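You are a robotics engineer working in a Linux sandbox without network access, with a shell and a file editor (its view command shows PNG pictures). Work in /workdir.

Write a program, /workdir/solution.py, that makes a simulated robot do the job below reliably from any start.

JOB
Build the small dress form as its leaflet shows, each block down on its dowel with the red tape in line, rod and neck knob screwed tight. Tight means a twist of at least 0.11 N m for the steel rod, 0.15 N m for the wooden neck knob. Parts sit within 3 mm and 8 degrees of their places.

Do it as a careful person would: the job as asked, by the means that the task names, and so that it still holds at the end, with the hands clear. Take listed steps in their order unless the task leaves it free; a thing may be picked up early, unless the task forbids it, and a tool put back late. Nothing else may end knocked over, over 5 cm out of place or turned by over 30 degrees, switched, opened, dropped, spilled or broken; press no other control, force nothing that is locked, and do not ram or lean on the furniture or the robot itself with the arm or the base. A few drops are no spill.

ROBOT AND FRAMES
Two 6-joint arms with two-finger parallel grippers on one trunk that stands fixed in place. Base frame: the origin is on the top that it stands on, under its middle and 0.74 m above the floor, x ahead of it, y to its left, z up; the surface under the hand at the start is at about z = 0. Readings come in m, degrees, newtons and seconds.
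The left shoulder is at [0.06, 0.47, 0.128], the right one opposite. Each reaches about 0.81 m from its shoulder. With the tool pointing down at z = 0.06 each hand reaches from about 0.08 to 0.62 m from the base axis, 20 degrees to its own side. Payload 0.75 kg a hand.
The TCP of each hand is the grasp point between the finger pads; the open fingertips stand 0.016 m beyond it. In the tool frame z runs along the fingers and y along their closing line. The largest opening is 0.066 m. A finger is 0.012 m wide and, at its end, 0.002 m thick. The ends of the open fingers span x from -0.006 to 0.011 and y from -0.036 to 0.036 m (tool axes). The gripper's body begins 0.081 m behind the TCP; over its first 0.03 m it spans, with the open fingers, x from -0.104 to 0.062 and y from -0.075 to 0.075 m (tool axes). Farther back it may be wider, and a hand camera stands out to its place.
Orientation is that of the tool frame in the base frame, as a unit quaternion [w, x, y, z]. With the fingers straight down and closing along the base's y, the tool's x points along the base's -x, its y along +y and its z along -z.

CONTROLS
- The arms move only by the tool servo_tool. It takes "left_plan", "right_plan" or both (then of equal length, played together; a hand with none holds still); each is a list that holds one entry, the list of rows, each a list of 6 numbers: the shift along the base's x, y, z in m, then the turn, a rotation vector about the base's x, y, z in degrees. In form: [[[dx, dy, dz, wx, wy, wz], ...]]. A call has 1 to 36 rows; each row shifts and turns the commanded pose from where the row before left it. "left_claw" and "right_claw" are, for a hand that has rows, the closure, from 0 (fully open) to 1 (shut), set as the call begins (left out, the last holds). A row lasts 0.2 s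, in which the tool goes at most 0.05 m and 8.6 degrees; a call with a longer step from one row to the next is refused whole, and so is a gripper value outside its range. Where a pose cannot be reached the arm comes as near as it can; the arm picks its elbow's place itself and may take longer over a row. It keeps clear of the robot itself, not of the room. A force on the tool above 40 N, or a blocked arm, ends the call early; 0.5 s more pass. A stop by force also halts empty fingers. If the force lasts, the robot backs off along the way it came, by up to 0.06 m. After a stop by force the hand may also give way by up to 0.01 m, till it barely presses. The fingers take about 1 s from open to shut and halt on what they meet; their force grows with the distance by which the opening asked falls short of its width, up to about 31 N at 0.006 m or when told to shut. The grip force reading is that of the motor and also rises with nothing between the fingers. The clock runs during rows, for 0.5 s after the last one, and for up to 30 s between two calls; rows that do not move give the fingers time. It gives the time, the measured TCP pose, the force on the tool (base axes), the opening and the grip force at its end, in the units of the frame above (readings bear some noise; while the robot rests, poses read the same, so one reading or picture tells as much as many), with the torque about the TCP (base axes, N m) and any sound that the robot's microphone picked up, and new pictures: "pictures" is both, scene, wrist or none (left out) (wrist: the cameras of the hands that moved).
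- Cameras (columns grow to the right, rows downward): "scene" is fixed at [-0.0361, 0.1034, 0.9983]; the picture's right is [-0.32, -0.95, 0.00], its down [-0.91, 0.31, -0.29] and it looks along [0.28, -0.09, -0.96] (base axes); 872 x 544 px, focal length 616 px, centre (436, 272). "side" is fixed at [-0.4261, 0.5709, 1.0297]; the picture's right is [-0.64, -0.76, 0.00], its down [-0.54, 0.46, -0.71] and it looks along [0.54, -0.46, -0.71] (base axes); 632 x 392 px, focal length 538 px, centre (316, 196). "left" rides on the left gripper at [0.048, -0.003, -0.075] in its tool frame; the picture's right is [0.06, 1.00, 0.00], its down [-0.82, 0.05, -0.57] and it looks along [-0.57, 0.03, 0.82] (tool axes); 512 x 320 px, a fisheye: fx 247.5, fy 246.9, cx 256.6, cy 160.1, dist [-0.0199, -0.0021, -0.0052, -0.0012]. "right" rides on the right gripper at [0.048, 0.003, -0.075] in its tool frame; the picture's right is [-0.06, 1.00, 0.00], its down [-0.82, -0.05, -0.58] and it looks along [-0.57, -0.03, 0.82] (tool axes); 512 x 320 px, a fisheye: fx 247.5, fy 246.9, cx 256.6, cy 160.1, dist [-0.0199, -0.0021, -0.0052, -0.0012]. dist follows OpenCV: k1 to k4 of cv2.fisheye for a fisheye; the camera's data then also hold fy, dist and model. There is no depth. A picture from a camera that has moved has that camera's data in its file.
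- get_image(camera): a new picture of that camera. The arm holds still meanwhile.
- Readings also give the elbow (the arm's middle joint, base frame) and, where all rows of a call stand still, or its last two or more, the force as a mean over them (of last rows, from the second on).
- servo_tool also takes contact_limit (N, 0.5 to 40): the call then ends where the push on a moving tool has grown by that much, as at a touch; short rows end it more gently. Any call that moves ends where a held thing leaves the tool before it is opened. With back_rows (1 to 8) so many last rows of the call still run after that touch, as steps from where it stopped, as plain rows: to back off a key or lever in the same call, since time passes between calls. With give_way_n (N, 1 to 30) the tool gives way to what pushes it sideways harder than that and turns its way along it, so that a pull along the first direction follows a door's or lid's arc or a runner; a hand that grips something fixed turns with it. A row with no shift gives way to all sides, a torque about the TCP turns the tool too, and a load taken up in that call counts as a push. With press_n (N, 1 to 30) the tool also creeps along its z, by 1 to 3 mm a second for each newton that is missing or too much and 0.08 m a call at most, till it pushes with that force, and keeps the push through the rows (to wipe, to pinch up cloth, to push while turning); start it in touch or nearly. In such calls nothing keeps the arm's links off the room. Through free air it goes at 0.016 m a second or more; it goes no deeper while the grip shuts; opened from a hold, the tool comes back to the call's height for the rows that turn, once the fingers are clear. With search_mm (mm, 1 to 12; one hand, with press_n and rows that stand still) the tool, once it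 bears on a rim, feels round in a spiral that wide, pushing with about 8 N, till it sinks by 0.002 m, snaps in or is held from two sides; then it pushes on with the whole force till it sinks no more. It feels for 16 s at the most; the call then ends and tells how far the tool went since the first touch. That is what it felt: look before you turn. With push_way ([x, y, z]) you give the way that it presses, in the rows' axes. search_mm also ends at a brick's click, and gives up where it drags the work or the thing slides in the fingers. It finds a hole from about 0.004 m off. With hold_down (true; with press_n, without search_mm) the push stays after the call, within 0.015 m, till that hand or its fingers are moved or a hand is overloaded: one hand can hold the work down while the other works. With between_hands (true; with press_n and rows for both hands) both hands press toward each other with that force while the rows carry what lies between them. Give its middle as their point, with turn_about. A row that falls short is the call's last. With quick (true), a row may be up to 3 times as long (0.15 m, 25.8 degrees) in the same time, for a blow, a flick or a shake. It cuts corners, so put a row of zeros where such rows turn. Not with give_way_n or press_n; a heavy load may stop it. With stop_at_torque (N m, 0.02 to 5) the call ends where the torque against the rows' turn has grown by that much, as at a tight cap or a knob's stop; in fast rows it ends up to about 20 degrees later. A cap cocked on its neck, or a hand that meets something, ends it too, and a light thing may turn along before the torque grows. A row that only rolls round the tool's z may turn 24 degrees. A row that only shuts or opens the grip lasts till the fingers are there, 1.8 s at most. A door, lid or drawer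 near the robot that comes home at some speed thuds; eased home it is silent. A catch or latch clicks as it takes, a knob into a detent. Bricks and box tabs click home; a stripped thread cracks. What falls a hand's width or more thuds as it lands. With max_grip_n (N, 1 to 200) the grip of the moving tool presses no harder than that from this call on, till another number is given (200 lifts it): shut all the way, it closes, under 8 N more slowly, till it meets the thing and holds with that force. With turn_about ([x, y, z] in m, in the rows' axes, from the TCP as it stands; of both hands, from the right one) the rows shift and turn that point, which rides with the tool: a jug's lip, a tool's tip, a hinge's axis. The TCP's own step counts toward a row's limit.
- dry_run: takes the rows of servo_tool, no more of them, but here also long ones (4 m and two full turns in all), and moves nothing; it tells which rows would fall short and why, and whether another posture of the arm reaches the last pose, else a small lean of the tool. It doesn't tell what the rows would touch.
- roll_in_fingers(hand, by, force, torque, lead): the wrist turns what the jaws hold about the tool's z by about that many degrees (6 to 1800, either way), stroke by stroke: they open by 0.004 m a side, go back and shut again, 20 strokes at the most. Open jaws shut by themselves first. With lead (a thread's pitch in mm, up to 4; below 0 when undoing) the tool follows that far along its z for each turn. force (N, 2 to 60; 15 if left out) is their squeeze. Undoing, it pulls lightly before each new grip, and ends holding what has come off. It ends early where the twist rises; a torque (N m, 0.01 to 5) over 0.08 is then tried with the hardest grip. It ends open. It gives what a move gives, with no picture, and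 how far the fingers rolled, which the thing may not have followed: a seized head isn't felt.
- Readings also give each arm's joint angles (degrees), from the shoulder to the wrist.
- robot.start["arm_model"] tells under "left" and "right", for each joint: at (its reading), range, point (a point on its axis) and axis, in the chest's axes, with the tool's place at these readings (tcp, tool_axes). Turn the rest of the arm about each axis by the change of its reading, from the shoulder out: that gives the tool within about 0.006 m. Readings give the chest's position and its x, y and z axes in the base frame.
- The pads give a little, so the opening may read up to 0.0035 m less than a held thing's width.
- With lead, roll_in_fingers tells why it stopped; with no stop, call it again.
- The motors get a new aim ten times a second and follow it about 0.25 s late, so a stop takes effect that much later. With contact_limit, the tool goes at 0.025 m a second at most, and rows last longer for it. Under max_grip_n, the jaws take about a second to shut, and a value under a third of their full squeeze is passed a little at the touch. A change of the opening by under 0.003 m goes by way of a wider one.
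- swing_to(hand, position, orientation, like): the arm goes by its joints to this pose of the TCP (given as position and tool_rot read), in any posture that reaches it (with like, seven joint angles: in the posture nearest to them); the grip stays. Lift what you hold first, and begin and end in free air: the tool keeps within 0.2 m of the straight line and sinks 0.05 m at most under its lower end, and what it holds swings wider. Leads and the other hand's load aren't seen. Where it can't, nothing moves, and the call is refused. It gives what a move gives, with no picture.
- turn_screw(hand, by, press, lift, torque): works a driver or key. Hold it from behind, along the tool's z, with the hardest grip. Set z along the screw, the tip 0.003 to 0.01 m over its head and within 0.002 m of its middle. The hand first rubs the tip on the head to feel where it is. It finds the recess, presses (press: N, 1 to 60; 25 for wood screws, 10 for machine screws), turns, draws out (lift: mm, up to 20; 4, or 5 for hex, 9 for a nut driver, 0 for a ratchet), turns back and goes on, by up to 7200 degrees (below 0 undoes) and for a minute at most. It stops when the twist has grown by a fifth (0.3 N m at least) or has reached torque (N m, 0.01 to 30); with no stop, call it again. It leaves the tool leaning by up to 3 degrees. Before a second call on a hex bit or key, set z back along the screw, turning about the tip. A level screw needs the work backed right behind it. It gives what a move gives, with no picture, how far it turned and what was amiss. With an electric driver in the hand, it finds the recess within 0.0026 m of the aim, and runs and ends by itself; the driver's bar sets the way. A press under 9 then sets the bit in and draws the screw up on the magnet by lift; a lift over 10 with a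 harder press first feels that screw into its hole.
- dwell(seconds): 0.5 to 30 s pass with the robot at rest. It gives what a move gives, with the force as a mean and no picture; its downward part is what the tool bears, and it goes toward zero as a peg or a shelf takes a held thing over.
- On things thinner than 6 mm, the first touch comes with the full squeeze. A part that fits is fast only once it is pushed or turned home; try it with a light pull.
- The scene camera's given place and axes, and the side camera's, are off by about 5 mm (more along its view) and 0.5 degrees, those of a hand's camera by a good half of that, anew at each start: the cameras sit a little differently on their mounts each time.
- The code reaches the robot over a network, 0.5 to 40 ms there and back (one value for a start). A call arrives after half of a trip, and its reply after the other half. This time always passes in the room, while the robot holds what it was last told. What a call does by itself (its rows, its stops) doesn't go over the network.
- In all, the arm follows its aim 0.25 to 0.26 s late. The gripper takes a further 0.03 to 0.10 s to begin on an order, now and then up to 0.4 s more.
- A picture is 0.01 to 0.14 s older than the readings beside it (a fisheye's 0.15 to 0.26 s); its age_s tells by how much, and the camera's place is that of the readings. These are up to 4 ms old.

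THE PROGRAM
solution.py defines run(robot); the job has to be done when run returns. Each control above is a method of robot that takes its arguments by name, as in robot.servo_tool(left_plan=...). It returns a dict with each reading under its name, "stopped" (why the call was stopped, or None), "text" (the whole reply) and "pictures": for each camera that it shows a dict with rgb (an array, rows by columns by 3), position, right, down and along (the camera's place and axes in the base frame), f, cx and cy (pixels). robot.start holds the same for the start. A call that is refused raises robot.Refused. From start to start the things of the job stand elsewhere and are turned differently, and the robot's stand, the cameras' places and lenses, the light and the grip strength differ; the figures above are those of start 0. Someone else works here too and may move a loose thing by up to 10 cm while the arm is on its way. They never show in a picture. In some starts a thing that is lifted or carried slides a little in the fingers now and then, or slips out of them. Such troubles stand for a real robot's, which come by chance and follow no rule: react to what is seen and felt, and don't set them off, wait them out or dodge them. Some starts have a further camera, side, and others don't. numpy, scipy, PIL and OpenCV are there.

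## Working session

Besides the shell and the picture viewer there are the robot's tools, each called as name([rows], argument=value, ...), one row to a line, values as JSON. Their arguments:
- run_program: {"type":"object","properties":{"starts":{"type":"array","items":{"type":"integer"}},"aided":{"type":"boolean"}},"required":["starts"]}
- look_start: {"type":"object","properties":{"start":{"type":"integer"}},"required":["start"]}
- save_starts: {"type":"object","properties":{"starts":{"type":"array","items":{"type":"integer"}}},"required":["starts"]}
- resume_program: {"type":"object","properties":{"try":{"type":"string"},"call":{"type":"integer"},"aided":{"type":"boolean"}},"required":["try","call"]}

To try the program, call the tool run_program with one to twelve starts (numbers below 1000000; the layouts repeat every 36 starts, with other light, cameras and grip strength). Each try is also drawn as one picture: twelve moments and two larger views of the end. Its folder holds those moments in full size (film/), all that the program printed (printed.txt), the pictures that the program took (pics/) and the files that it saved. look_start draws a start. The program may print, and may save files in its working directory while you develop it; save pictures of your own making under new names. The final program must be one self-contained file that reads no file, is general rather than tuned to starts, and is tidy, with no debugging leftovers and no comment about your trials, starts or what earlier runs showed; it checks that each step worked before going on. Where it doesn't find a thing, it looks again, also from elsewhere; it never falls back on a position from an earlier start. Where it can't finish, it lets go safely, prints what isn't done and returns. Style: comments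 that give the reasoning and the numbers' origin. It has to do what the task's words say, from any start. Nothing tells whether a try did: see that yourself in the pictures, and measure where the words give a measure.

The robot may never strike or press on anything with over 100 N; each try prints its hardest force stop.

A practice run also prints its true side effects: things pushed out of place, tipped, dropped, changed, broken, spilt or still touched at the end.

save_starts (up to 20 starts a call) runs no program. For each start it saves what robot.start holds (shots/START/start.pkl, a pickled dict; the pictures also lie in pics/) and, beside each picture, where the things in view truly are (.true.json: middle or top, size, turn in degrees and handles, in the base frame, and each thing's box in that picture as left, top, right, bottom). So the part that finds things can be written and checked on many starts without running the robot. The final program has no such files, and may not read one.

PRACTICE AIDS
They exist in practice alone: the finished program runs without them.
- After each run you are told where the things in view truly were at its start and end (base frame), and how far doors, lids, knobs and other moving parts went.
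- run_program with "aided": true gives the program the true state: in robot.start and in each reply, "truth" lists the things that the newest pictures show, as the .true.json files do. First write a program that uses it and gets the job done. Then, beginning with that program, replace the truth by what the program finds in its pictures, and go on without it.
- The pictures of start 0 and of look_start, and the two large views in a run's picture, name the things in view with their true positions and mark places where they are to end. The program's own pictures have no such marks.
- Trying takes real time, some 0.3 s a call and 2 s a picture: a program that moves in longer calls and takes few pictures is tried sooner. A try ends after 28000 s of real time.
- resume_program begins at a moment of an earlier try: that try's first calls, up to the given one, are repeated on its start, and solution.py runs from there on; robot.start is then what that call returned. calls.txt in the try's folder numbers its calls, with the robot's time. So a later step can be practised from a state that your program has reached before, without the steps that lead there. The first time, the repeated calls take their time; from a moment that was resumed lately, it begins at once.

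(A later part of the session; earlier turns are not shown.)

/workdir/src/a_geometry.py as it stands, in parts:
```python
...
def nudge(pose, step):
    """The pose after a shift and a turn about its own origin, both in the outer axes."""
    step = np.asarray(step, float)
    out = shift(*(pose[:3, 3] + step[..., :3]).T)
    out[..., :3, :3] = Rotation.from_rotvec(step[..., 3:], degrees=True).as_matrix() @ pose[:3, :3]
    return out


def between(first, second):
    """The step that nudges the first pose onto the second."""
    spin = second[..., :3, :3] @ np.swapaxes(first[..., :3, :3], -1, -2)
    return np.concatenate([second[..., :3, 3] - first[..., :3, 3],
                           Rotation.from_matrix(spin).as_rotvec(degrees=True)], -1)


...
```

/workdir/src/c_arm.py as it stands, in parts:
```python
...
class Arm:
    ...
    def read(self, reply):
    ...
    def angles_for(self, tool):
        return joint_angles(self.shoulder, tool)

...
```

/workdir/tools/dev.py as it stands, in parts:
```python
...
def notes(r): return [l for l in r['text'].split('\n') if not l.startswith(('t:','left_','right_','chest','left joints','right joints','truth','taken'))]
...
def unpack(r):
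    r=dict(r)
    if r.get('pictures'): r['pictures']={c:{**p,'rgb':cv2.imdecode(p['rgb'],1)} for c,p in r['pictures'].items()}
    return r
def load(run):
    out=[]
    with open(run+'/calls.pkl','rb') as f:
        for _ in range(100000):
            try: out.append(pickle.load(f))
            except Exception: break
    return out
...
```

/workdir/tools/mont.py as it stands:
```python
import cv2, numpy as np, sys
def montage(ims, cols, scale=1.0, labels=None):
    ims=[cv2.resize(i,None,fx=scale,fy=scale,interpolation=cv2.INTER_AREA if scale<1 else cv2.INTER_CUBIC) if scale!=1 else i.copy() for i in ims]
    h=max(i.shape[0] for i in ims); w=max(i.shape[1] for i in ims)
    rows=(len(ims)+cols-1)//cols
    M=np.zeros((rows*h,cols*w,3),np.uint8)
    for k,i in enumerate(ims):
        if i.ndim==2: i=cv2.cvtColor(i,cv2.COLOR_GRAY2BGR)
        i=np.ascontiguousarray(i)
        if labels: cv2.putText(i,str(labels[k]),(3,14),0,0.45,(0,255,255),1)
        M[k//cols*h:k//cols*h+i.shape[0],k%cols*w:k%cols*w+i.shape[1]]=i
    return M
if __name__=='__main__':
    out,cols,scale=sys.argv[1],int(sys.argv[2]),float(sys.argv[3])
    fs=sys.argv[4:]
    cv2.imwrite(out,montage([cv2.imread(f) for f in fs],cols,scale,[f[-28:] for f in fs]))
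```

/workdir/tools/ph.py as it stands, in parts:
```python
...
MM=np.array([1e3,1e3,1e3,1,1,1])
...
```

```bash
cd /workdir; tail -n +11 runs/017_start1/out.txt | cut -c1-220
```

```text
== bearings call 80 sim 145 real 263 cpu 33
  foot [259.6  13.9  -0.3] [179.6 -66.1  -0.3] [549.2 421.3] [547.  138.9] 0.006
      refit foot 0.81 [-0.1  0.   0.9  0.   0.   0. ]
    gripped foot 0.0072 0.008 [-0.3  0.2  0.5  0.5 -0.2  0.2]
      steer [13.6  0.9  0.7  0.6 -0.8 -1. ] [6.7, 9.0, 0.1] 0.01
      refit foot 0.83 [ 0.2  0.1  0.2 -0.6  0.8  0. ]
  foot [193.1 -65.6   1.3] [177.1 -65.6   1.3] [548.2 421. ] [51.7 41.3] 0.006
      refit foot 0.72 [-0.   0.3 -0.2 -0.   0.   0. ]
== place_foot foot call 105 sim 216 real 333 cpu 35
  fetch rod right 0.0 [ 355.7 -267.7    8.2] None
      refit rod 0.58 [-0.2  0.7 -2.4 -0.  -0.   0. ]
    gripped rod 0.0095 0.01 [-0.2 -0.5  0.2  0.   0.1  0. ]
      register right 0.81 [ 0.6  0.  -0.8]
      register scene 0.79 [ 0.4  0.  -1.6]
      register left 0.67 [ 0.6 -1.6 -1.9]
      register left 0.7 [ 0.8 -2.4 -2.7]
      hold rod [0.48, 0.17, 0.22, 0.1, 0.21] [ 0.4  1.   0.2  0.3 -0.2  2.8] vs truth [ 0.8 -0.6 -5. ] yaw -0 tilt 0/1
rod, attempt 1: the right arm cannot reach along that line
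      hold rod [0.61, 0.14, 0.28, 0.09, 0.18] [-0.7  0.5  1.3 -0.1  0.  -0.8] vs truth [ 0.7  1.1 -2.9] yaw -0 tilt 3/2
      steer [ 0.6  2.3  1.6  0.5 -0.2  0.1] [0.7, -0.6, -0.1] 0.02
      refit rod 0.37 [ 2.4 -1.3  0.2  0.   0.   0. ]
  fetch rod right 0.0 [  86.8 -184.3    0.2] None
      refit rod 0.33 [ 0.1  0.3 -1.7 -0.   0.  -0. ]
    gripped rod 0.0091 0.01 [ 0.2  0.3  0.7  0.3  0.  -0.2]
      register right 0.83 [-0.1  0.1 -0.8]
      register scene 0.8 [ 0.4  0.1 -1.5]
      register left 0.72 [ 0.8 -1.9 -1.7]
      register left 0.67 [ 1.1 -2.4 -2.6]
      hold rod [0.61, 0.22, 0.22, 0.1, 0.22] [-0.3 -1.5  5.  -0.3 -0.   3.5] vs truth [ 1.1 -0.9  1.7] yaw -0 tilt 1/1
      register right 0.83 [ 0.5 -0.3 -0.6]
      register scene 0.8 [ 0.4  0.  -1.5]
      register left 0.73 [ 0.3 -1.7 -1.9]
      register left 0.7 [ 0.9 -2.8 -2.7]
      hold rod [0.61, 0.18, 0.17, 0.08, 0.19] [-0.4  0.2 -0.4  0.1 -0.   5.8] vs truth [ 0.5 -1.4  1.2] yaw -0 tilt 0/1
      register right 0.84 [ 0.3  0.1 -1. ]
      register scene 0.79 [ 0.4  0.  -1.2]
      register left 0.72 [ 0.4 -1.6 -2.1]
      register left 0.71 [ 0.8 -2.8 -2.8]
      hold rod [0.58, 0.2, 0.2, 0.11, 0.14] [-0.1  0.2 -0.   0.1  0.1  0.3] vs truth [ 1.  -1.   1.3] yaw -0 tilt 1/1
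      register right 0.84 [ 0.4 -0.2 -0.9]
      register scene 0.77 [ 0.4  0.  -1.3]
      register left 0.72 [ 0.7 -1.9 -2. ]
      register left 0.72 [ 1.  -2.7 -2.6]
      hold rod [0.58, 0.19, 0.24, 0.11, 0.17] [ 0.4  0.7  0.3  0.2 -0.1 -4.3] vs truth [ 1.1 -0.3  1.8] yaw -0 tilt 1/1
rod, attempt 2: the rod does not come into line with the foot
      hold rod [0.57, 0.23, 0.12, 0.15, 0.09] [ 0.6 -0.  -2.5  0.   0.   0.4] vs truth [ 0.8 -1.  -1.1] yaw -0 tilt 1/2
      steer [-0.2  2.1  3.6  0.5  0.1  0. ] [1.0, 0.7, 5.8] -0.03
      refit rod 0.43 [ 2.4 -0.3 -2.8 -0.   0.  -0. ]
  fetch rod right 0.0 [ 122.1 -203.3   -2.8] None
      refit rod 0.59 [-1.8  0.1 -0.3  0.  -0.   0. ]
    gripped rod 0.0094 0.01 [ 0.6  1.2  0.1  0.1 -0.5  0.2]
      register right 0.78 [ 0.3 -0.3 -0.9]
      register scene 0.8 [ 0.4  0.  -1.6]
      register left 0.71 [ 0.6 -1.8 -2.2]
      register left 0.69 [ 0.9 -2.5 -2.7]
      hold rod [0.57, 0.17, 0.19, 0.09, 0.15] [-1.  -1.5  3.1 -0.3  0.6 -4.6] vs truth [ 1.6 -1.7 -1.7] yaw 0 tilt 2/1
      register right 0.82 [ 0.3  0.1 -0.9]
      register scene 0.8 [ 0.4  0.  -1.4]
      register left 0.72 [ 0.6 -1.7 -2. ]
      register left 0.7 [ 0.8 -2.7 -2.5]
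      hold rod [0.56, 0.15, 0.16, 0.09, 0.17] [ 0.3 -0.3  0.  -0.2 -0.   3.9] vs truth [ 1.2 -1.1 -2. ] yaw 0 tilt 1/1
      register right 0.81 [-0.1 -0.3 -1.1]
      register scene 0.8 [ 0.4  0.  -1.4]
      register left 0.72 [ 0.5 -1.8 -2.2]
      register left 0.71 [ 1.1 -2.6 -2.6]
      hold rod [0.57, 0.2, 0.2, 0.07, 0.13] [ 0.2 -0.1  0.4 -0.  -0.2 -5. ] vs truth [ 0.8 -1.1 -0.6] yaw 0 tilt 1/1
      register right 0.82 [ 0.   0.1 -0.8]
      register scene 0.79 [ 0.4  0.  -1.4]
      register left 0.72 [ 0.7 -1.4 -2.1]
      register left 0.72 [ 1.  -2.6 -2.6]
      hold rod [0.54, 0.16, 0.19, 0.08, 0.14] [ 0.4  0.5 -0.2  0.1  0.1  0.3] vs truth [ 1.3 -0.9 -1. ] yaw 0 tilt 1/1
rod, attempt 3: the rod does not come into line with the foot
Traceback (most recent call last):
  File "solution.py", line 9, in run
    B.persist(f,p);save(B,f.__name__+' '+p.name)
    ~~~~~~~~~^^^^^
  File "/workdir/src/h_build.py", line 206, in persist
    raise Hopeless('six attempts failed')
ph.Hopeless: six attempts failed
```

```bash
cd /workdir && for n in 8 9; do tail -n +11 runs/017_start$n/out.txt | grep -v 'register\|File\|\^\^' | cut -c1-160; done; f=($(ls runs/017_start1/snap*)); python tools/mont.py v/a.png 1 1.4 ${f[0]} ${f[3]} $(ls runs/017_start9/snap* | head -1)
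```

```text
== bearings call 80 sim 147 real 270 cpu 38
  foot [183.6 -73.8   1.9] [183.6 -73.8   1.9] [557.6 415.1] [0. 0.] 0.043
      refit foot 0.79 [-0.9  1.4 -0.3 -0.   0.  -0. ]
== place_foot foot call 86 sim 190 real 307 cpu 39
  fetch rod right 0.0 [ 301.4 -313.5   13.8] None
      refit rod 0.6 [ 0.9 -0.3 -2.9 -0.   0.  -0. ]
    gripped rod 0.0094 0.01 [-1.  -0.1  0.  -0.2  0.1  0.5]
      hold rod [0.54, 0.18, 0.18, 0.1, 0.19] [-0.6  0.5  2.3 -0.5  0.4  5.1] vs truth [-0.5 -0.7  0.5] yaw -0 tilt 1/1
      hold rod [0.61, 0.18, 0.17, 0.12, 0.2] [-0.2 -1.4 -1.1 -0.3 -0.1 -3.5] vs truth [-0.7 -1.7 -1.7] yaw -0 tilt 0/0
rod, attempt 1: row 1 steps farther than a row can; nothing moved
rod, attempt 2: row 1 steps farther than a row can; nothing moved
rod, attempt 3: row 1 steps farther than a row can; nothing moved
Traceback (most recent call last):
ph.Hopeless: six attempts failed
== bearings call 80 sim 146 real 255 cpu 28
  foot [ 172.3 -136.8    2. ] [ 172.3 -136.8    2. ] [617.1 351.7] [0. 0.] 0.055
      refit foot 0.73 [ 0.1  0.4 -0.5 -0.  -0.   0. ]
== place_foot foot call 86 sim 186 real 284 cpu 28
  fetch rod right 0.0 [ 326.  -392.1   14. ] None
      refit rod 0.66 [ 0.7 -0.4 -2.4  0.   0.   0. ]
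    gripped rod 0.0093 0.01 [-0.6  0.1 -0.5  0.3  0.3 -0.1]
      hold rod [0.57, 0.17, 0.18, 0.18, 0.19] [ 0.8  0.7  0.9 -0.4  0.3 -1.2] vs truth [ 0.8  0.4 -1.6] yaw -0 tilt 1/0
rod, attempt 1: the right arm cannot reach along that line
      hold rod [0.64, 0.2, 0.19, 0.23, 0.16] [-1.   0.4  0.5  0.3 -0.1 -0.7] vs truth [-0.  -0.8 -0.5] yaw -0 tilt 0/0
      steer [ 2.3  0.7  3.9  0.2 -0.4  0.1] [0.4, 0.7, 7.1] 0.02
      refit rod 0.69 [-2.3 -0.7  1.8  0.  -0.   0. ]
  fetch rod right 0.0 [ 300.1 -221.9    1.8] None
      refit rod 0.67 [ 1.2 -0.3 -0.6 -0.   0.  -0. ]
    gripped rod 0.0092 0.01 [-0.8  0.1 -0.7 -0.2  0.3  0.3]
      hold rod [0.59, 0.15, 0.21, 0.18, 0.19] [ 0.9  0.3  2.2 -0.5  0.3 -1. ] vs truth [1.  1.4 1.3] yaw 0 tilt 1/1
rod, attempt 2: the right arm cannot reach along that line
      hold rod [0.64, 0.2, 0.19, 0.09, 0.12] [ 0.4 -1.3 -3.6  0.3  0.   0.4] vs truth [-0.2 -0.2 -1.2] yaw 0 tilt 1/1
      steer [ 1.8  0.7  2.9  0.1 -0.4 -0.3] [1.2, -0.6, 4.1] 0.01
      refit rod 0.66 [-0.8  0.2  2.2  0.  -0.   0. ]
  fetch rod right 0.0 [ 283.1 -221.     2.2] None
      refit rod 0.67 [ 0.4  0.8 -2.7 -0.   0.   0. ]
    gripped rod 0.0093 0.01 [-0.4 -0.6 -0.4 -0.4  0.4 -0.3]
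      hold rod [0.57, 0.15, 0.19, 0.17, 0.21] [ 0.4  0.1  0.8 -0.3  0.3 -0.2] vs truth [ 0.3  0.2 -1.7] yaw 0 tilt 1/1
rod, attempt 3: the right arm cannot reach along that line
Traceback (most recent call last):
ph.Hopeless: six attempts failed
```

View /workdir/v/a.png

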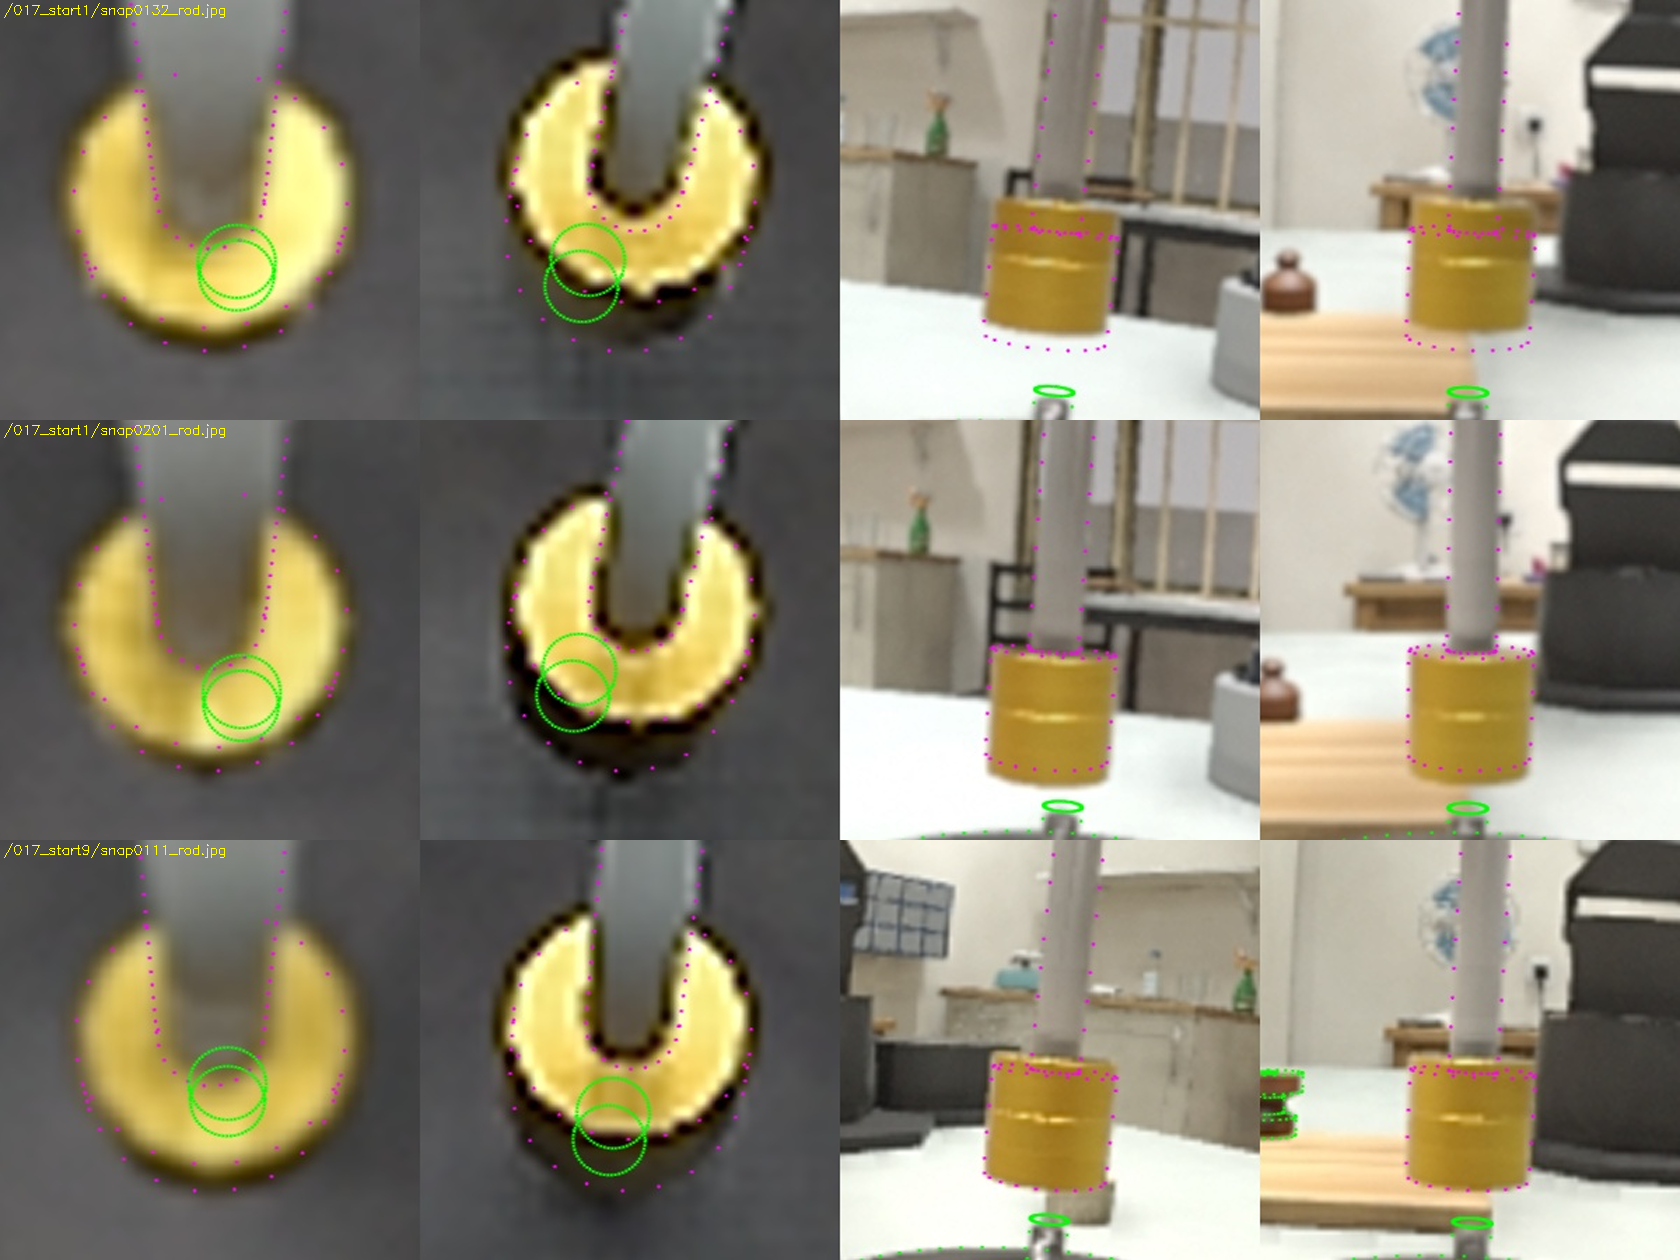

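```bash
cd /workdir && cat > tools/t_x.py <<'E'
from ph import *
np.set_printoptions(precision=2)
for run,a,b in(('017_start8',96,137),('017_start1',178,215)):
    C=load('runs/'+run)
    class RB: start=unpack(C[0][2])
    arm=Arm(RB,'right');aim=arm.aim;print(run)
    for n,(name,k,r) in enumerate(C):
        if 'right_plan' in k:
            for row in k['right_plan'][0]: aim=nudge(aim,row)
            arm.read(r)
            if a<=n<b: print(n,len(k['right_plan'][0]),arm.motors,arm.angles_for(aim)-arm.motors,notes(r))
E
python tools/t_x.py; python tools/mont.py v/a.png 2 1.7 $(ls runs/017_start1/pics/*left.png | tail -2) $(ls runs/017_start9/pics/*left.png | tail -2)
```

```text
017_start8
96 1 [  74.09   15.97   63.41   -2.5   102.13 -152.2 ] [-0.4  -3.49  3.83  0.51 -3.96 -0.26] []
97 2 [  73.81   15.57   63.78   -2.1   101.61 -152.2 ] [-0.73 -3.68  4.06  0.85 -4.04 -0.83] []
98 2 [  73.64   14.82   64.51   -1.88  100.8  -152.8 ] [-0.83 -3.53  3.94  1.05 -3.83 -0.69] []
99 2 [  73.23   14.43   64.89   -1.29  100.58 -152.9 ] [-0.59 -3.74  4.15  0.74 -4.21 -0.69] []
100 2 [  73.24   13.53   65.81   -1.58   99.79 -152.9 ] [-0.19 -3.44  3.84  0.69 -3.85 -0.67] []
101 1 [  73.32   12.59   66.8    -1.09   99.5  -153.3 ] [-0.16 -3.1   3.33  0.57 -3.56 -0.35] []
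102 1 [  73.31   12.6    66.66   -1.4    99.57 -153.3 ] [-0.21 -3.19  2.84  0.38 -3.62  0.03] []
112 2 [  73.39   11.5    68.61   -1.8    98.21 -148.  ] [-0.02 -3.16  3.36  0.54 -3.64  0.2 ] []
113 1 [  73.65   11.51   68.61   -1.77   98.3  -147.7 ] [-0.2  -2.91  2.86  0.9  -3.73  0.08] []
114 1 [  73.68   11.48   68.62   -1.71   98.23 -147.7 ] [-0.67 -2.96  2.85  0.9  -3.65 -0.01] []
124 2 [  73.42   11.31   68.51   -1.39   98.2  -150.6 ] [-0.67 -2.25  2.48  0.8  -3.64 -0.83] []
125 1 [  73.4    11.32   68.43   -1.6    98.21 -151.1 ] [-0.64 -2.15  2.44  0.69 -3.64 -0.76] []
126 1 [  73.37   11.32   68.41   -1.51   98.2  -151.3 ] [-0.57 -2.05  2.53  0.97 -3.64 -0.69] []
127 1 [  73.38   11.3    68.39   -1.51   98.   -151.3 ] [-0.53 -1.93  2.58  0.94 -3.43 -0.62] []
017_start1
178 1 [  72.2    13.61   63.87    0.2   100.46 -152.5 ] [-0.43 -1.91  3.16  0.64 -3.67 -0.57] []
188 2 [  72.13   13.61   65.41    0.31   99.2  -149.4 ] [-0.52 -2.7   3.34  0.58 -3.83 -0.1 ] []
189 1 [  72.12   13.61   65.38    0.11   99.38 -149.1 ] [-0.64 -2.93  2.74  0.6  -4.   -0.26] []
190 1 [  72.13   13.59   65.39    0.32   99.3  -149.1 ] [-0.7  -2.96  2.84  0.75 -3.92 -0.49] []
191 1 [  71.96   13.57   65.31    0.38   99.33 -149.2 ] [-0.59 -2.96  2.86  0.37 -3.95 -0.43] []
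192 1 [  71.95   13.56   65.29    0.08   99.22 -149.2 ] [-0.19 -2.87  3.29  0.57 -3.84 -0.28] []
202 2 [  72.03   13.32   64.74    0.42   99.92 -143.9 ] [-0.48 -1.85  2.91  0.57 -4.25  0.17] []
203 1 [  72.01   13.4    64.85    0.3    99.64 -143.6 ] [-0.65 -1.7   3.56  0.3  -3.97  0.12] []
204 1 [  72.     13.44   65.11    0.3    99.58 -143.5 ] [-0.61 -1.56  3.3   0.25 -3.91  0.08] []
205 1 [  72.     13.87   64.88   -0.     99.7  -143.5 ] [-0.6  -1.83  2.71  0.51 -4.04  0.  ] []
206 1 [  71.89   13.9    65.21    0.39   99.41 -143.5 ] [-0.51 -2.72  3.19  0.54 -3.75  0.01] []
207 1 [  71.87   13.86   64.67    0.23  100.   -143.3 ] [-0.2  -2.8   2.86  0.3  -4.33 -0.19] []
208 1 [  71.88   13.87   65.2     0.19   99.32 -143.3 ] [-0.15 -2.9   3.2   0.46 -3.65 -0.41] []
209 1 [  71.88   13.83   65.1     0.19   99.49 -143.3 ] [-0.1  -2.96  2.44  0.55 -3.82 -0.53] []
210 1 [  71.87   13.8    64.61    0.18   99.81 -143.3 ] [-0.04 -3.01  2.9   0.58 -4.14 -0.64] []
211 1 [  71.88   13.81   64.81    0.19   99.7  -143.4 ] [ 0.   -3.08  3.59  0.6  -4.04 -0.66] []
```

View /workdir/v/a.png

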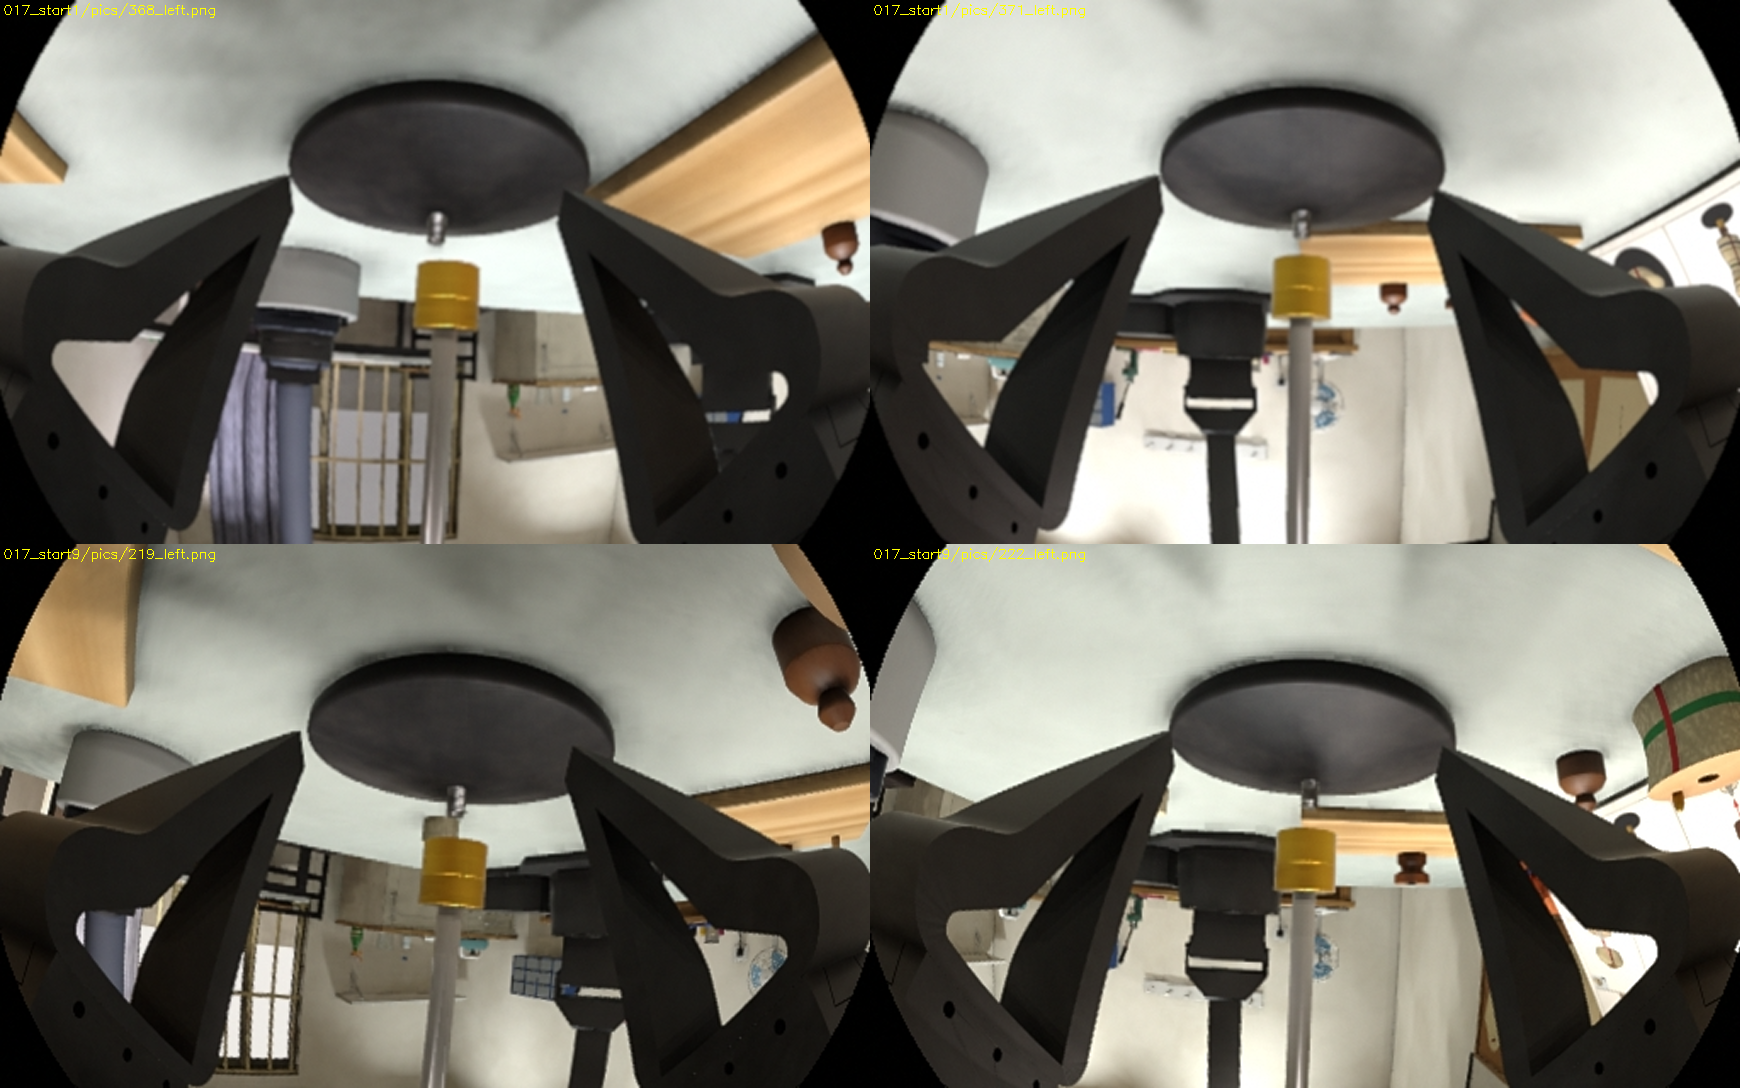

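```bash
cd /workdir && cat > tools/t_x.py <<'E'
from ph import *
np.set_printoptions(precision=1)
for run,h in(('017_start8','right'),):
    C=load('runs/'+run)
    class RB: start=unpack(C[0][2])
    arm=Arm(RB,h);aim=arm.aim;print(run)
    for n,(name,k,r) in enumerate(C[:98]):
        if h+'_plan' in k:
            for row in k[h+'_plan'][0]: aim=nudge(aim,row)
            arm.read(r)
            print(n,len(k[h+'_plan'][0]),arm.motors,arm.angles_for(aim)-arm.motors,between(arm.tool,aim)*MM,notes(r))
    print(C[97][2]['text'])
E
python tools/t_x.py | cut -c1-300
```

```text
017_start8
1 8 [52.7 -5.8 81.3 -0.4 64.8 52.9] [-0.3 -0.8  0.8  0.3 -0.4 -0.5] [-1.  -3.4  1.5  0.3 -0.3  0.2] []
2 15 [ -1.8 -31.8 111.3   4.1  42.9  -3.7] [ 1.5 -0.9  1.3 -3.8 -1.2  3.3] [-2.6  0.  -2.4 -1.  -0.6 -1. ] []
42 33 [-24.2 -14.4  92.4  58.1  96.8 160.9] [-0.6 -0.7  1.9  1.7 -1.3 -1.5] [ 1.   0.2 -1.1  1.4 -1.4 -0.6] []
45 28 [-43.9 -30.2 102.4  65.6 113.7 -10.8] [ 0.6 -0.9  1.3 -1.3 -0.7 -1.6] [-1.8  2.7 -6.4 -1.3 -0.5  0.4] []
48 8 [  9.1 -32.8 106.4  58.5 110.6  14.7] [ 1.6 -0.2  1.  -1.1 -0.7 -0.5] [-3.   2.2 -6.6 -0.7 -0.1  1. ] []
51 12 [ 69.9 -40.2 100.4   1.8 113.2  15.3] [ 2.3 -0.4  1.  -1.6 -0.8  1.1] [-0.1  0.4 -4.  -0.3 -1.3  0.4] []
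54 17 [ 61.9   4.6  81.6 -66.2  99.4  68.5] [-0.5  0.7 -0.8 -0.1  0.6  1.5] [ 2.5 -1.1 -0.3  0.9 -0.8 -1.6] []
57 14 [103.8 -27.2 114.4 -50.   56.4  62.4] [ 0.4  0.   0.5 -0.4  0.2  1. ] [-1.2 -0.7 -3.4 -0.1  0.1 -0.2] []
60 18 [ 73.5  30.3  39.2 -67.7 106.7 -47.2] [-0.1 -1.6  3.7 -1.  -1.4  2.9] [ 2.5 -3.5  0.2  0.4 -2.  -0.4] []
63 20 [  75.1   16.5   61.6  -62.4  102.7 -158.3] [ 0.3 -3.2  3.7  0.8 -2.3  1.6] [-3.2 -5.6  3.2  1.9 -0.3  1.6] []
66 17 [ 74.1 -39.4  94.4 -33.3  93.9 -77.6] [ 1.1 -1.9  3.5 -1.7 -2.2  2.3] [ 1.3 -1.9 -7.4  1.2 -1.5 -0.5] []
69 7 [ 67.7 -40.  113.2 -35.   45.9 -83. ] [-0.2 -1.5  3.3 -2.9 -3.7  2.9] [ 0.6 -1.8 -4.7  1.8 -1.8  0.1] []
72 30 [59.4  9.  62.  30.2 91.1 63. ] [-0.3  0.1  0.2  0.6 -0.2 -0.3] [ 0.8  0.5 -0.3  0.4  0.4  0.1] []
75 11 [44.5 22.4 42.7 32.5 97.5 -2.2] [ 0.4 -0.8  0.9 -1.1 -1.  -0.9] [-0.1  0.1  0.6  0.1 -1.5  0.2] []
78 18 [ -0.8 -32.9 113.    2.2  41.3  -1.5] [ 1.  -0.5  1.  -3.4 -0.8  3. ] [-1.3 -1.8 -2.8 -0.8 -0.3 -1.1] []
81 25 [103.9   4.6 123.4 -41.4  49.9 102.7] [-0.4  1.5 -0.3  0.  -0.3  0.1] [ 1.5  1.2 -7.9 -0.9 -0.  -0.3] []
84 24 [ 47.7  -3.6 133.5  38.3  42.  -89.3] [ 0.4  0.8  1.1  0.8 -3.3 -1. ] [ 2.5  0.1 -8.8  0.1 -1.4 -0.7] []
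87 5 [ 47.7  -3.6 133.6  38.5  41.9 -89.6] [ 0.4  0.8  1.   0.6 -3.1 -0.7] [ 2.7  0.2 -8.3  0.  -1.4 -0.8] []
88 19 [ 33.5 -13.3 103.7  -1.2  87.4  25.7] [ 0.   0.9 -0.3 -0.6 -0.8  0.7] [ 5.6  1.  -2.9 -0.4 -0.5 -0.7] []
92 1 [ 33.  -13.  103.6  -1.1  87.6  25.7] [ 0.2  0.8  0.2 -0.6 -0.8  0.3] [ 3.5  1.2 -4.8 -0.5 -0.2 -0. ] []
93 5 [ 33.  -13.  103.6  -1.1  87.3  25.7] [ 0.3  0.8  0.2 -0.5 -0.5  0.3] [ 2.4  1.  -4.8 -0.7  0.   0. ] []
94 4 [ 33.  -12.9  99.1  -1.1  91.8  25.7] [ 0.3  0.6 -0.4 -0.6 -0.5  0.5] [ 3.9  2.2 -1.1 -0.3 -0.5 -0.2] []
95 36 [  74.1   16.2   59.5   -2.6  105.1 -152.1] [-0.2 -2.2  4.   0.6 -4.  -0.5] [-0.7 -0.8 -3.8  2.2 -0.1  0.6] []
96 1 [  74.1   16.    63.4   -2.5  102.1 -152.2] [-0.4 -3.5  3.8  0.5 -4.  -0.3] [ 0.2 -4.1  6.2  3.6 -0.5  0.1] []
97 2 [  73.8   15.6   63.8   -2.1  101.6 -152.2] [-0.7 -3.7  4.1  0.8 -4.  -0.8] [ 1.1 -5.3  6.4  3.7 -0.3  0.4] []
t: 213.0
left_position: [0.4123, 0.4726, 0.3569]
left_tool_rot: [0.485, -0.003, 0.875, -0.006]
left_contact_force: [-1.2, 0.4, 0.4]
left_moment: [0.0, -0.04, -0.01]
left_grip_width: 0.0661
left_grip_force: 0.1
left_joint angles: [-1.3, -32.8, 0.0, 113.1, 2.5, 41.8, -2.0]
left_elbow: [-0.0535, 0.4653, 0.4109]
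right_position: [0.1866, -0.0597, 0.2569]
right_tool_rot: [0.017, 0.922, 0.387, 0.008]
right_contact_force: [1.5, 5.5, -0.9]
right_moment: [-0.02, -0.03, -0.03]
right_grip_width: 0.0094
right_grip_force: 33.3
right_joint angles: [73.8, 15.6, 0.0, 63.8, -2.1, 101.6, -152.2]
right_elbow: [0.0983, -0.3409, 0.4012]
right joints allow a turn about the tool's z of: [320.0, -20.0]
chest position: [-0.0001, 0.0001, 0.1281]
chest axes: [[1.0, 0.0, 0.0], [0.0, 1.0, 0.0], [0.0, 0.0, 1.0]]
```

```bash
cd /workdir && cat > tools/t_x.py <<'E'
from ph import *
np.set_printoptions(precision=1)
O=[]
for run,h in(('017_start8','right'),('017_start8','left'),('017_start9','right')):
    C=load('runs/'+run);o=[]
    class RB: start=unpack(C[0][2])
    arm=Arm(RB,h);aim=arm.aim;mv=0
    for n,(name,k,r) in enumerate(C[:199 if '9' in run else 87]):
        if h+'_plan' in k:
            for row in k[h+'_plan'][0]: aim=nudge(aim,row)
            mv=1;arm.read(r);m0=arm.motors
        if name=='dwell' and mv:
            arm.read(r);mv=0;o.append(f"{n} {arm.motors.round().astype(int)} {arm.angles_for(aim)-arm.motors} {between(arm.tool,aim)*MM} late {arm.motors-m0}")
    print(run,h);print('\n'.join(o[12*('9' in run):]))
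E
python tools/t_x.py | cut -c1-300
```

```text
017_start8 right
6 [ -2 -32 112   4  43  -4] [ 1.5 -0.7  0.9 -3.8 -0.9  3.5] [-2.   0.5 -0.8 -0.8 -0.6 -1. ] late [-0.1 -0.2  0.4  0.  -0.3 -0.2]
43 [-24 -14  92  58  97 161] [-0.6 -0.7  2.   1.7 -1.3 -1.8] [ 0.9  0.2 -1.6  1.3 -1.6 -0.4] late [-0.   0.  -0.1  0.   0.   0.3]
46 [-44 -30 102  66 114 -11] [ 0.6 -0.9  1.3 -1.3 -0.8 -1.5] [-1.6  2.6 -6.3 -1.3 -0.5  0.3] late [ 0.   0.   0.   0.   0.1 -0.1]
49 [  9 -33 107  59 111  15] [ 1.6 -0.1  0.9 -1.1 -0.7 -0.5] [-2.8  2.3 -6.4 -0.7 -0.1  1. ] late [-0.  -0.1  0.1 -0.  -0.   0. ]
52 [ 70 -40 100   2 113  15] [ 2.  -0.3  1.1 -1.5 -0.8  1.1] [ 0.   0.3 -4.3 -0.3 -1.1  0.2] late [ 0.3 -0.  -0.  -0.2 -0.   0. ]
55 [ 62   5  82 -66  99  68] [-0.5  0.6 -0.7 -0.   0.6  1.5] [ 2.2 -1.3 -0.6  0.9 -0.7 -1.6] late [-0.   0.1 -0.1 -0.1  0.   0. ]
58 [104 -27 115 -50  56  62] [ 0.4  0.1  0.4 -0.4  0.2  1. ] [-1.1 -0.4 -3.  -0.1  0.1 -0.3] late [ 0.  -0.   0.1  0.  -0.   0. ]
61 [ 73  30  39 -68 107 -47] [-0.1 -1.7  3.9 -0.9 -1.6  2.9] [ 2.5 -3.4 -0.   0.4 -2.  -0.3] late [-0.   0.1 -0.2 -0.1  0.1  0. ]
64 [  75   16   62  -62  103 -158] [ 0.2 -3.1  3.6  0.8 -2.3  1.6] [-3.1 -5.5  3.3  2.  -0.3  1.6] late [ 0.  -0.   0.1 -0.  -0.   0. ]
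67 [ 74 -39  95 -33  94 -78] [ 1.1 -1.8  3.4 -1.8 -2.2  2.3] [ 1.5 -1.7 -6.9  1.1 -1.6 -0.6] late [-0.  -0.1  0.1  0.1 -0.   0. ]
70 [ 68 -40 113 -35  46 -83] [-0.1 -1.5  3.1 -2.8 -3.3  2.9] [ 0.4 -2.2 -4.1  1.8 -1.6  0. ] late [-0.1 -0.   0.2 -0.1 -0.4  0. ]
73 [59  9 62 30 91 63] [-0.3  0.   0.2  0.6 -0.2 -0.4] [ 0.9  0.4 -0.4  0.4  0.3  0.1] late [ 0.   0.  -0.   0.   0.   0.1]
76 [44 22 43 33 98 -2] [ 0.4 -0.8  1.  -1.1 -1.1 -0.8] [-0.1  0.1  0.5  0.1 -1.5  0.1] late [ 0.   0.1 -0.1  0.   0.1 -0.1]
79 [ -1 -33 113   2  41  -2] [ 1.  -0.4  0.9 -3.4 -0.8  3. ] [-0.9 -1.8 -2.4 -0.8 -0.3 -1.1] late [-0.  -0.1  0.1 -0.  -0.   0. ]
82 [104   5 123 -41  50 103] [-0.4  1.5 -0.3  0.  -0.4  0.1] [ 1.4  1.4 -7.7 -0.8  0.1 -0.3] late [ 0.   0.1 -0.  -0.   0.1  0. ]
85 [ 48  -4 134  38  42 -89] [ 0.4  0.8  1.1  0.7 -3.1 -0.9] [ 2.5  0.2 -8.5  0.1 -1.4 -0.8] late [ 0.   0.   0.1  0.  -0.1 -0.1]
017_start8 left
6 [  24  -14   92  -58   97 -162] [ 0.7 -0.7  2.3 -1.8 -1.4  2. ] [ 0.9  0.3 -2.7 -1.5 -1.5  0.5] late [-0. -0. -0. -0. -0.  0.]
9 [ 44 -31 102 -65 113  10] [-0.3 -0.5  1.   1.3 -0.2  1.9] [-1.9 -0.7 -6.5  1.3 -0.4 -0.7] late [ 0.   0.   0.  -0.1  0.   0. ]
12 [ -9 -32 106 -58 110 -16] [-1.  -0.4  1.4  1.  -0.3  1.2] [-3.5 -0.2 -7.8  0.7 -0.2 -1.2] late [-0.   0.  -0.   0.1  0.1 -0.1]
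15 [-70 -40 100  -1 114 -15] [-1.8 -0.3  1.4  1.1 -0.9 -0.8] [-0.4 -0.8 -5.9  0.5 -0.8 -0.4] late [-0.1 -0.2 -0.   0.1 -0.1  0. ]
18 [-61   4  82  66  99 -68] [ 0.4  0.7 -0.7 -0.1  0.8 -1.7] [ 1.7  0.9 -1.4 -1.  -0.7  1.8] late [ 0.   0.1 -0.1  0.1  0.   0. ]
21 [-103  -27  114   49   57  -62] [-0.7  0.   0.8  0.9  0.1 -1.6] [-2.   0.5 -4.1 -0.2  0.   0.3] late [ 0.  -0.1  0.1  0.  -0.1  0. ]
24 [-73  30  40  68 106  47] [ 0.  -1.3  3.5  1.3 -1.2 -2.5] [ 2.1  3.2 -0.2 -0.  -2.   0.5] late [ 0.   0.1 -0.2 -0.   0.   0.1]
27 [-75  16  62  63 102 158] [-0.1 -2.8  3.2 -1.  -2.3 -1.7] [-2.3  4.8  2.7 -2.2 -0.2 -1.4] late [-0.1 -0.   0.  -0.  -0.   0.4]
30 [-73 -39  95  32  93  79] [-2.5 -1.8  3.4  2.7 -1.6 -3.3] [-0.5  1.1 -6.4 -1.2 -1.7  0.6] late [ 0.1 -0.   0.  -0.2 -0.   0. ]
33 [-67 -40 114  35  45  83] [-0.3 -1.2  2.7  3.4 -2.7 -3. ] [ 0.6  1.7 -3.4 -1.3 -1.8  0.2] late [ 0.  -0.   0.1 -0.2 -0.1  0. ]
36 [-60   9  62 -30  91 -63] [ 0.3  0.2 -0.1 -0.6  0.1  0.6] [ 1.3 -0.3 -0.3 -0.3  0.3 -0.3] late [ 0.   0.1 -0.2  0.   0.2 -0.1]
39 [-45  22  43 -32  97   2] [-0.2 -0.4  0.2  1.  -0.4  1. ] [ 0.7  0.6  0.7  0.1 -1.5 -0.4] late [ 0.   0.2 -0.4 -0.   0.3  0.1]
43 [  1 -32 113  -3  42   2] [-1.3 -0.4  0.7  3.9 -0.8 -3.3] [-1.   0.8 -0.9  1.  -0.5  1.1] late [ 0.1 -0.1  0.4  0.1 -0.3  0.1]
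017_start9 right
76 [45 22 43 32 97 -3] [ 0.1 -0.  -0.8 -0.5  0.4 -0.6] [ 0.1 -1.1  3.5  0.1 -1.   0.5] late [-0.   0.  -0.  -0.  -0.2 -0.1]
79 [ -1 -32 112   1  42  -1] [ 0.5 -0.4  0.4 -1.8 -0.5  1.8] [-0.8 -1.2  0.9 -0.2 -0.5 -0.8] late [-0.  -0.1  0.1 -0.2 -0.1  0. ]
82 [109  -6 135 -41  55 110] [-0.4  1.  -0.1  0.3 -0.9  0. ] [-0.4  1.7 -5.2 -0.3  0.5 -0.2] late [ 0.   0.   0.1 -0.1 -0.1  0. ]
85 [  35   -5  134   36   56 -107] [ 0.3  0.4  0.5  0.4 -2.  -0.3] [ 2.   1.7 -4.7  0.1 -0.9 -0.5] late [ 0.   0.   0.   0.  -0.1  0. ]
89 [ 17 -16 106  -1  89  41] [-0.3  1.1 -1.1  0.  -0.1  0.3] [ 6.1  0.4  0.4  0.  -0.1 -0.6] late [ 0.   0.  -0.  -0.1 -0.   0.1]
103 [  72   -1   84   -1   98 -153] [-0.2 -2.4  1.8  0.2 -2.4 -0.1] [-0.4 -2.4  5.2  2.9 -0.8  0. ] late [-0.  -0.2  0.2 -0.1 -0.2  0. ]
120 [  47   -3   91    0   93 -134] [-0.  -2.1  1.6 -0.1 -2.4  0.2] [-0.7 -1.2  4.4  2.1 -2.  -0.2] late [ 0.  -0.1  0.1  0.  -0.   0. ]
128 [  46   -3   95   -1   88 -135] [-0.  -1.6  1.3 -0.2 -2.2  0.1] [ 0.7 -0.3  2.7  1.7 -1.8 -0.1] late [-0. -0.  0.  0. -0.  0.]
133 [47 -4 96 -2 87 62] [-0.5  0.4 -0.5  0.6 -0.4  0.2] [ 3.5  1.8  0.6  0.8  0.  -0.7] late [-0.  0. -0. -0.  0.  0.]
146 [  72    0   83   -1   99 -152] [-0.3 -2.7  2.3  0.1 -2.8 -0. ] [ 0.5 -3.6  4.7  3.1 -1.  -0.2] late [-0.  0.  0. -0.  0.  0.]
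162 [ 48  -6  94  -1  91 138] [-0.6 -1.5  1.2  1.  -1.6 -0.1] [-0.9 -1.2  2.3  2.1 -0.6 -0.4] late [-0.  -0.   0.1 -0.  -0.1  0. ]
171 [ 48  -5  97  -1  88 139] [-0.5 -1.1  1.1  1.1 -1.8 -0.5] [-0.4  0.7  0.3  2.  -0.4 -0. ] late [-0.  0. -0.  0.  0.  0.]
176 [48 -6 98  1 87 19] [-0.1  0.8 -0.5 -0.5 -0.2 -0.1] [ 4.1  1.7 -1.6 -0.3 -0.3  0.1] late [-0.   0.  -0.1 -0.  -0.1 -0.3]
187 [  72    0   83   -1   98 -153] [-0.2 -2.4  2.   0.2 -2.5 -0.1] [-0.4 -3.   4.5  2.8 -0.7 -0. ] late [-0.  -0.1  0.1  0.1 -0.1  0. ]
```

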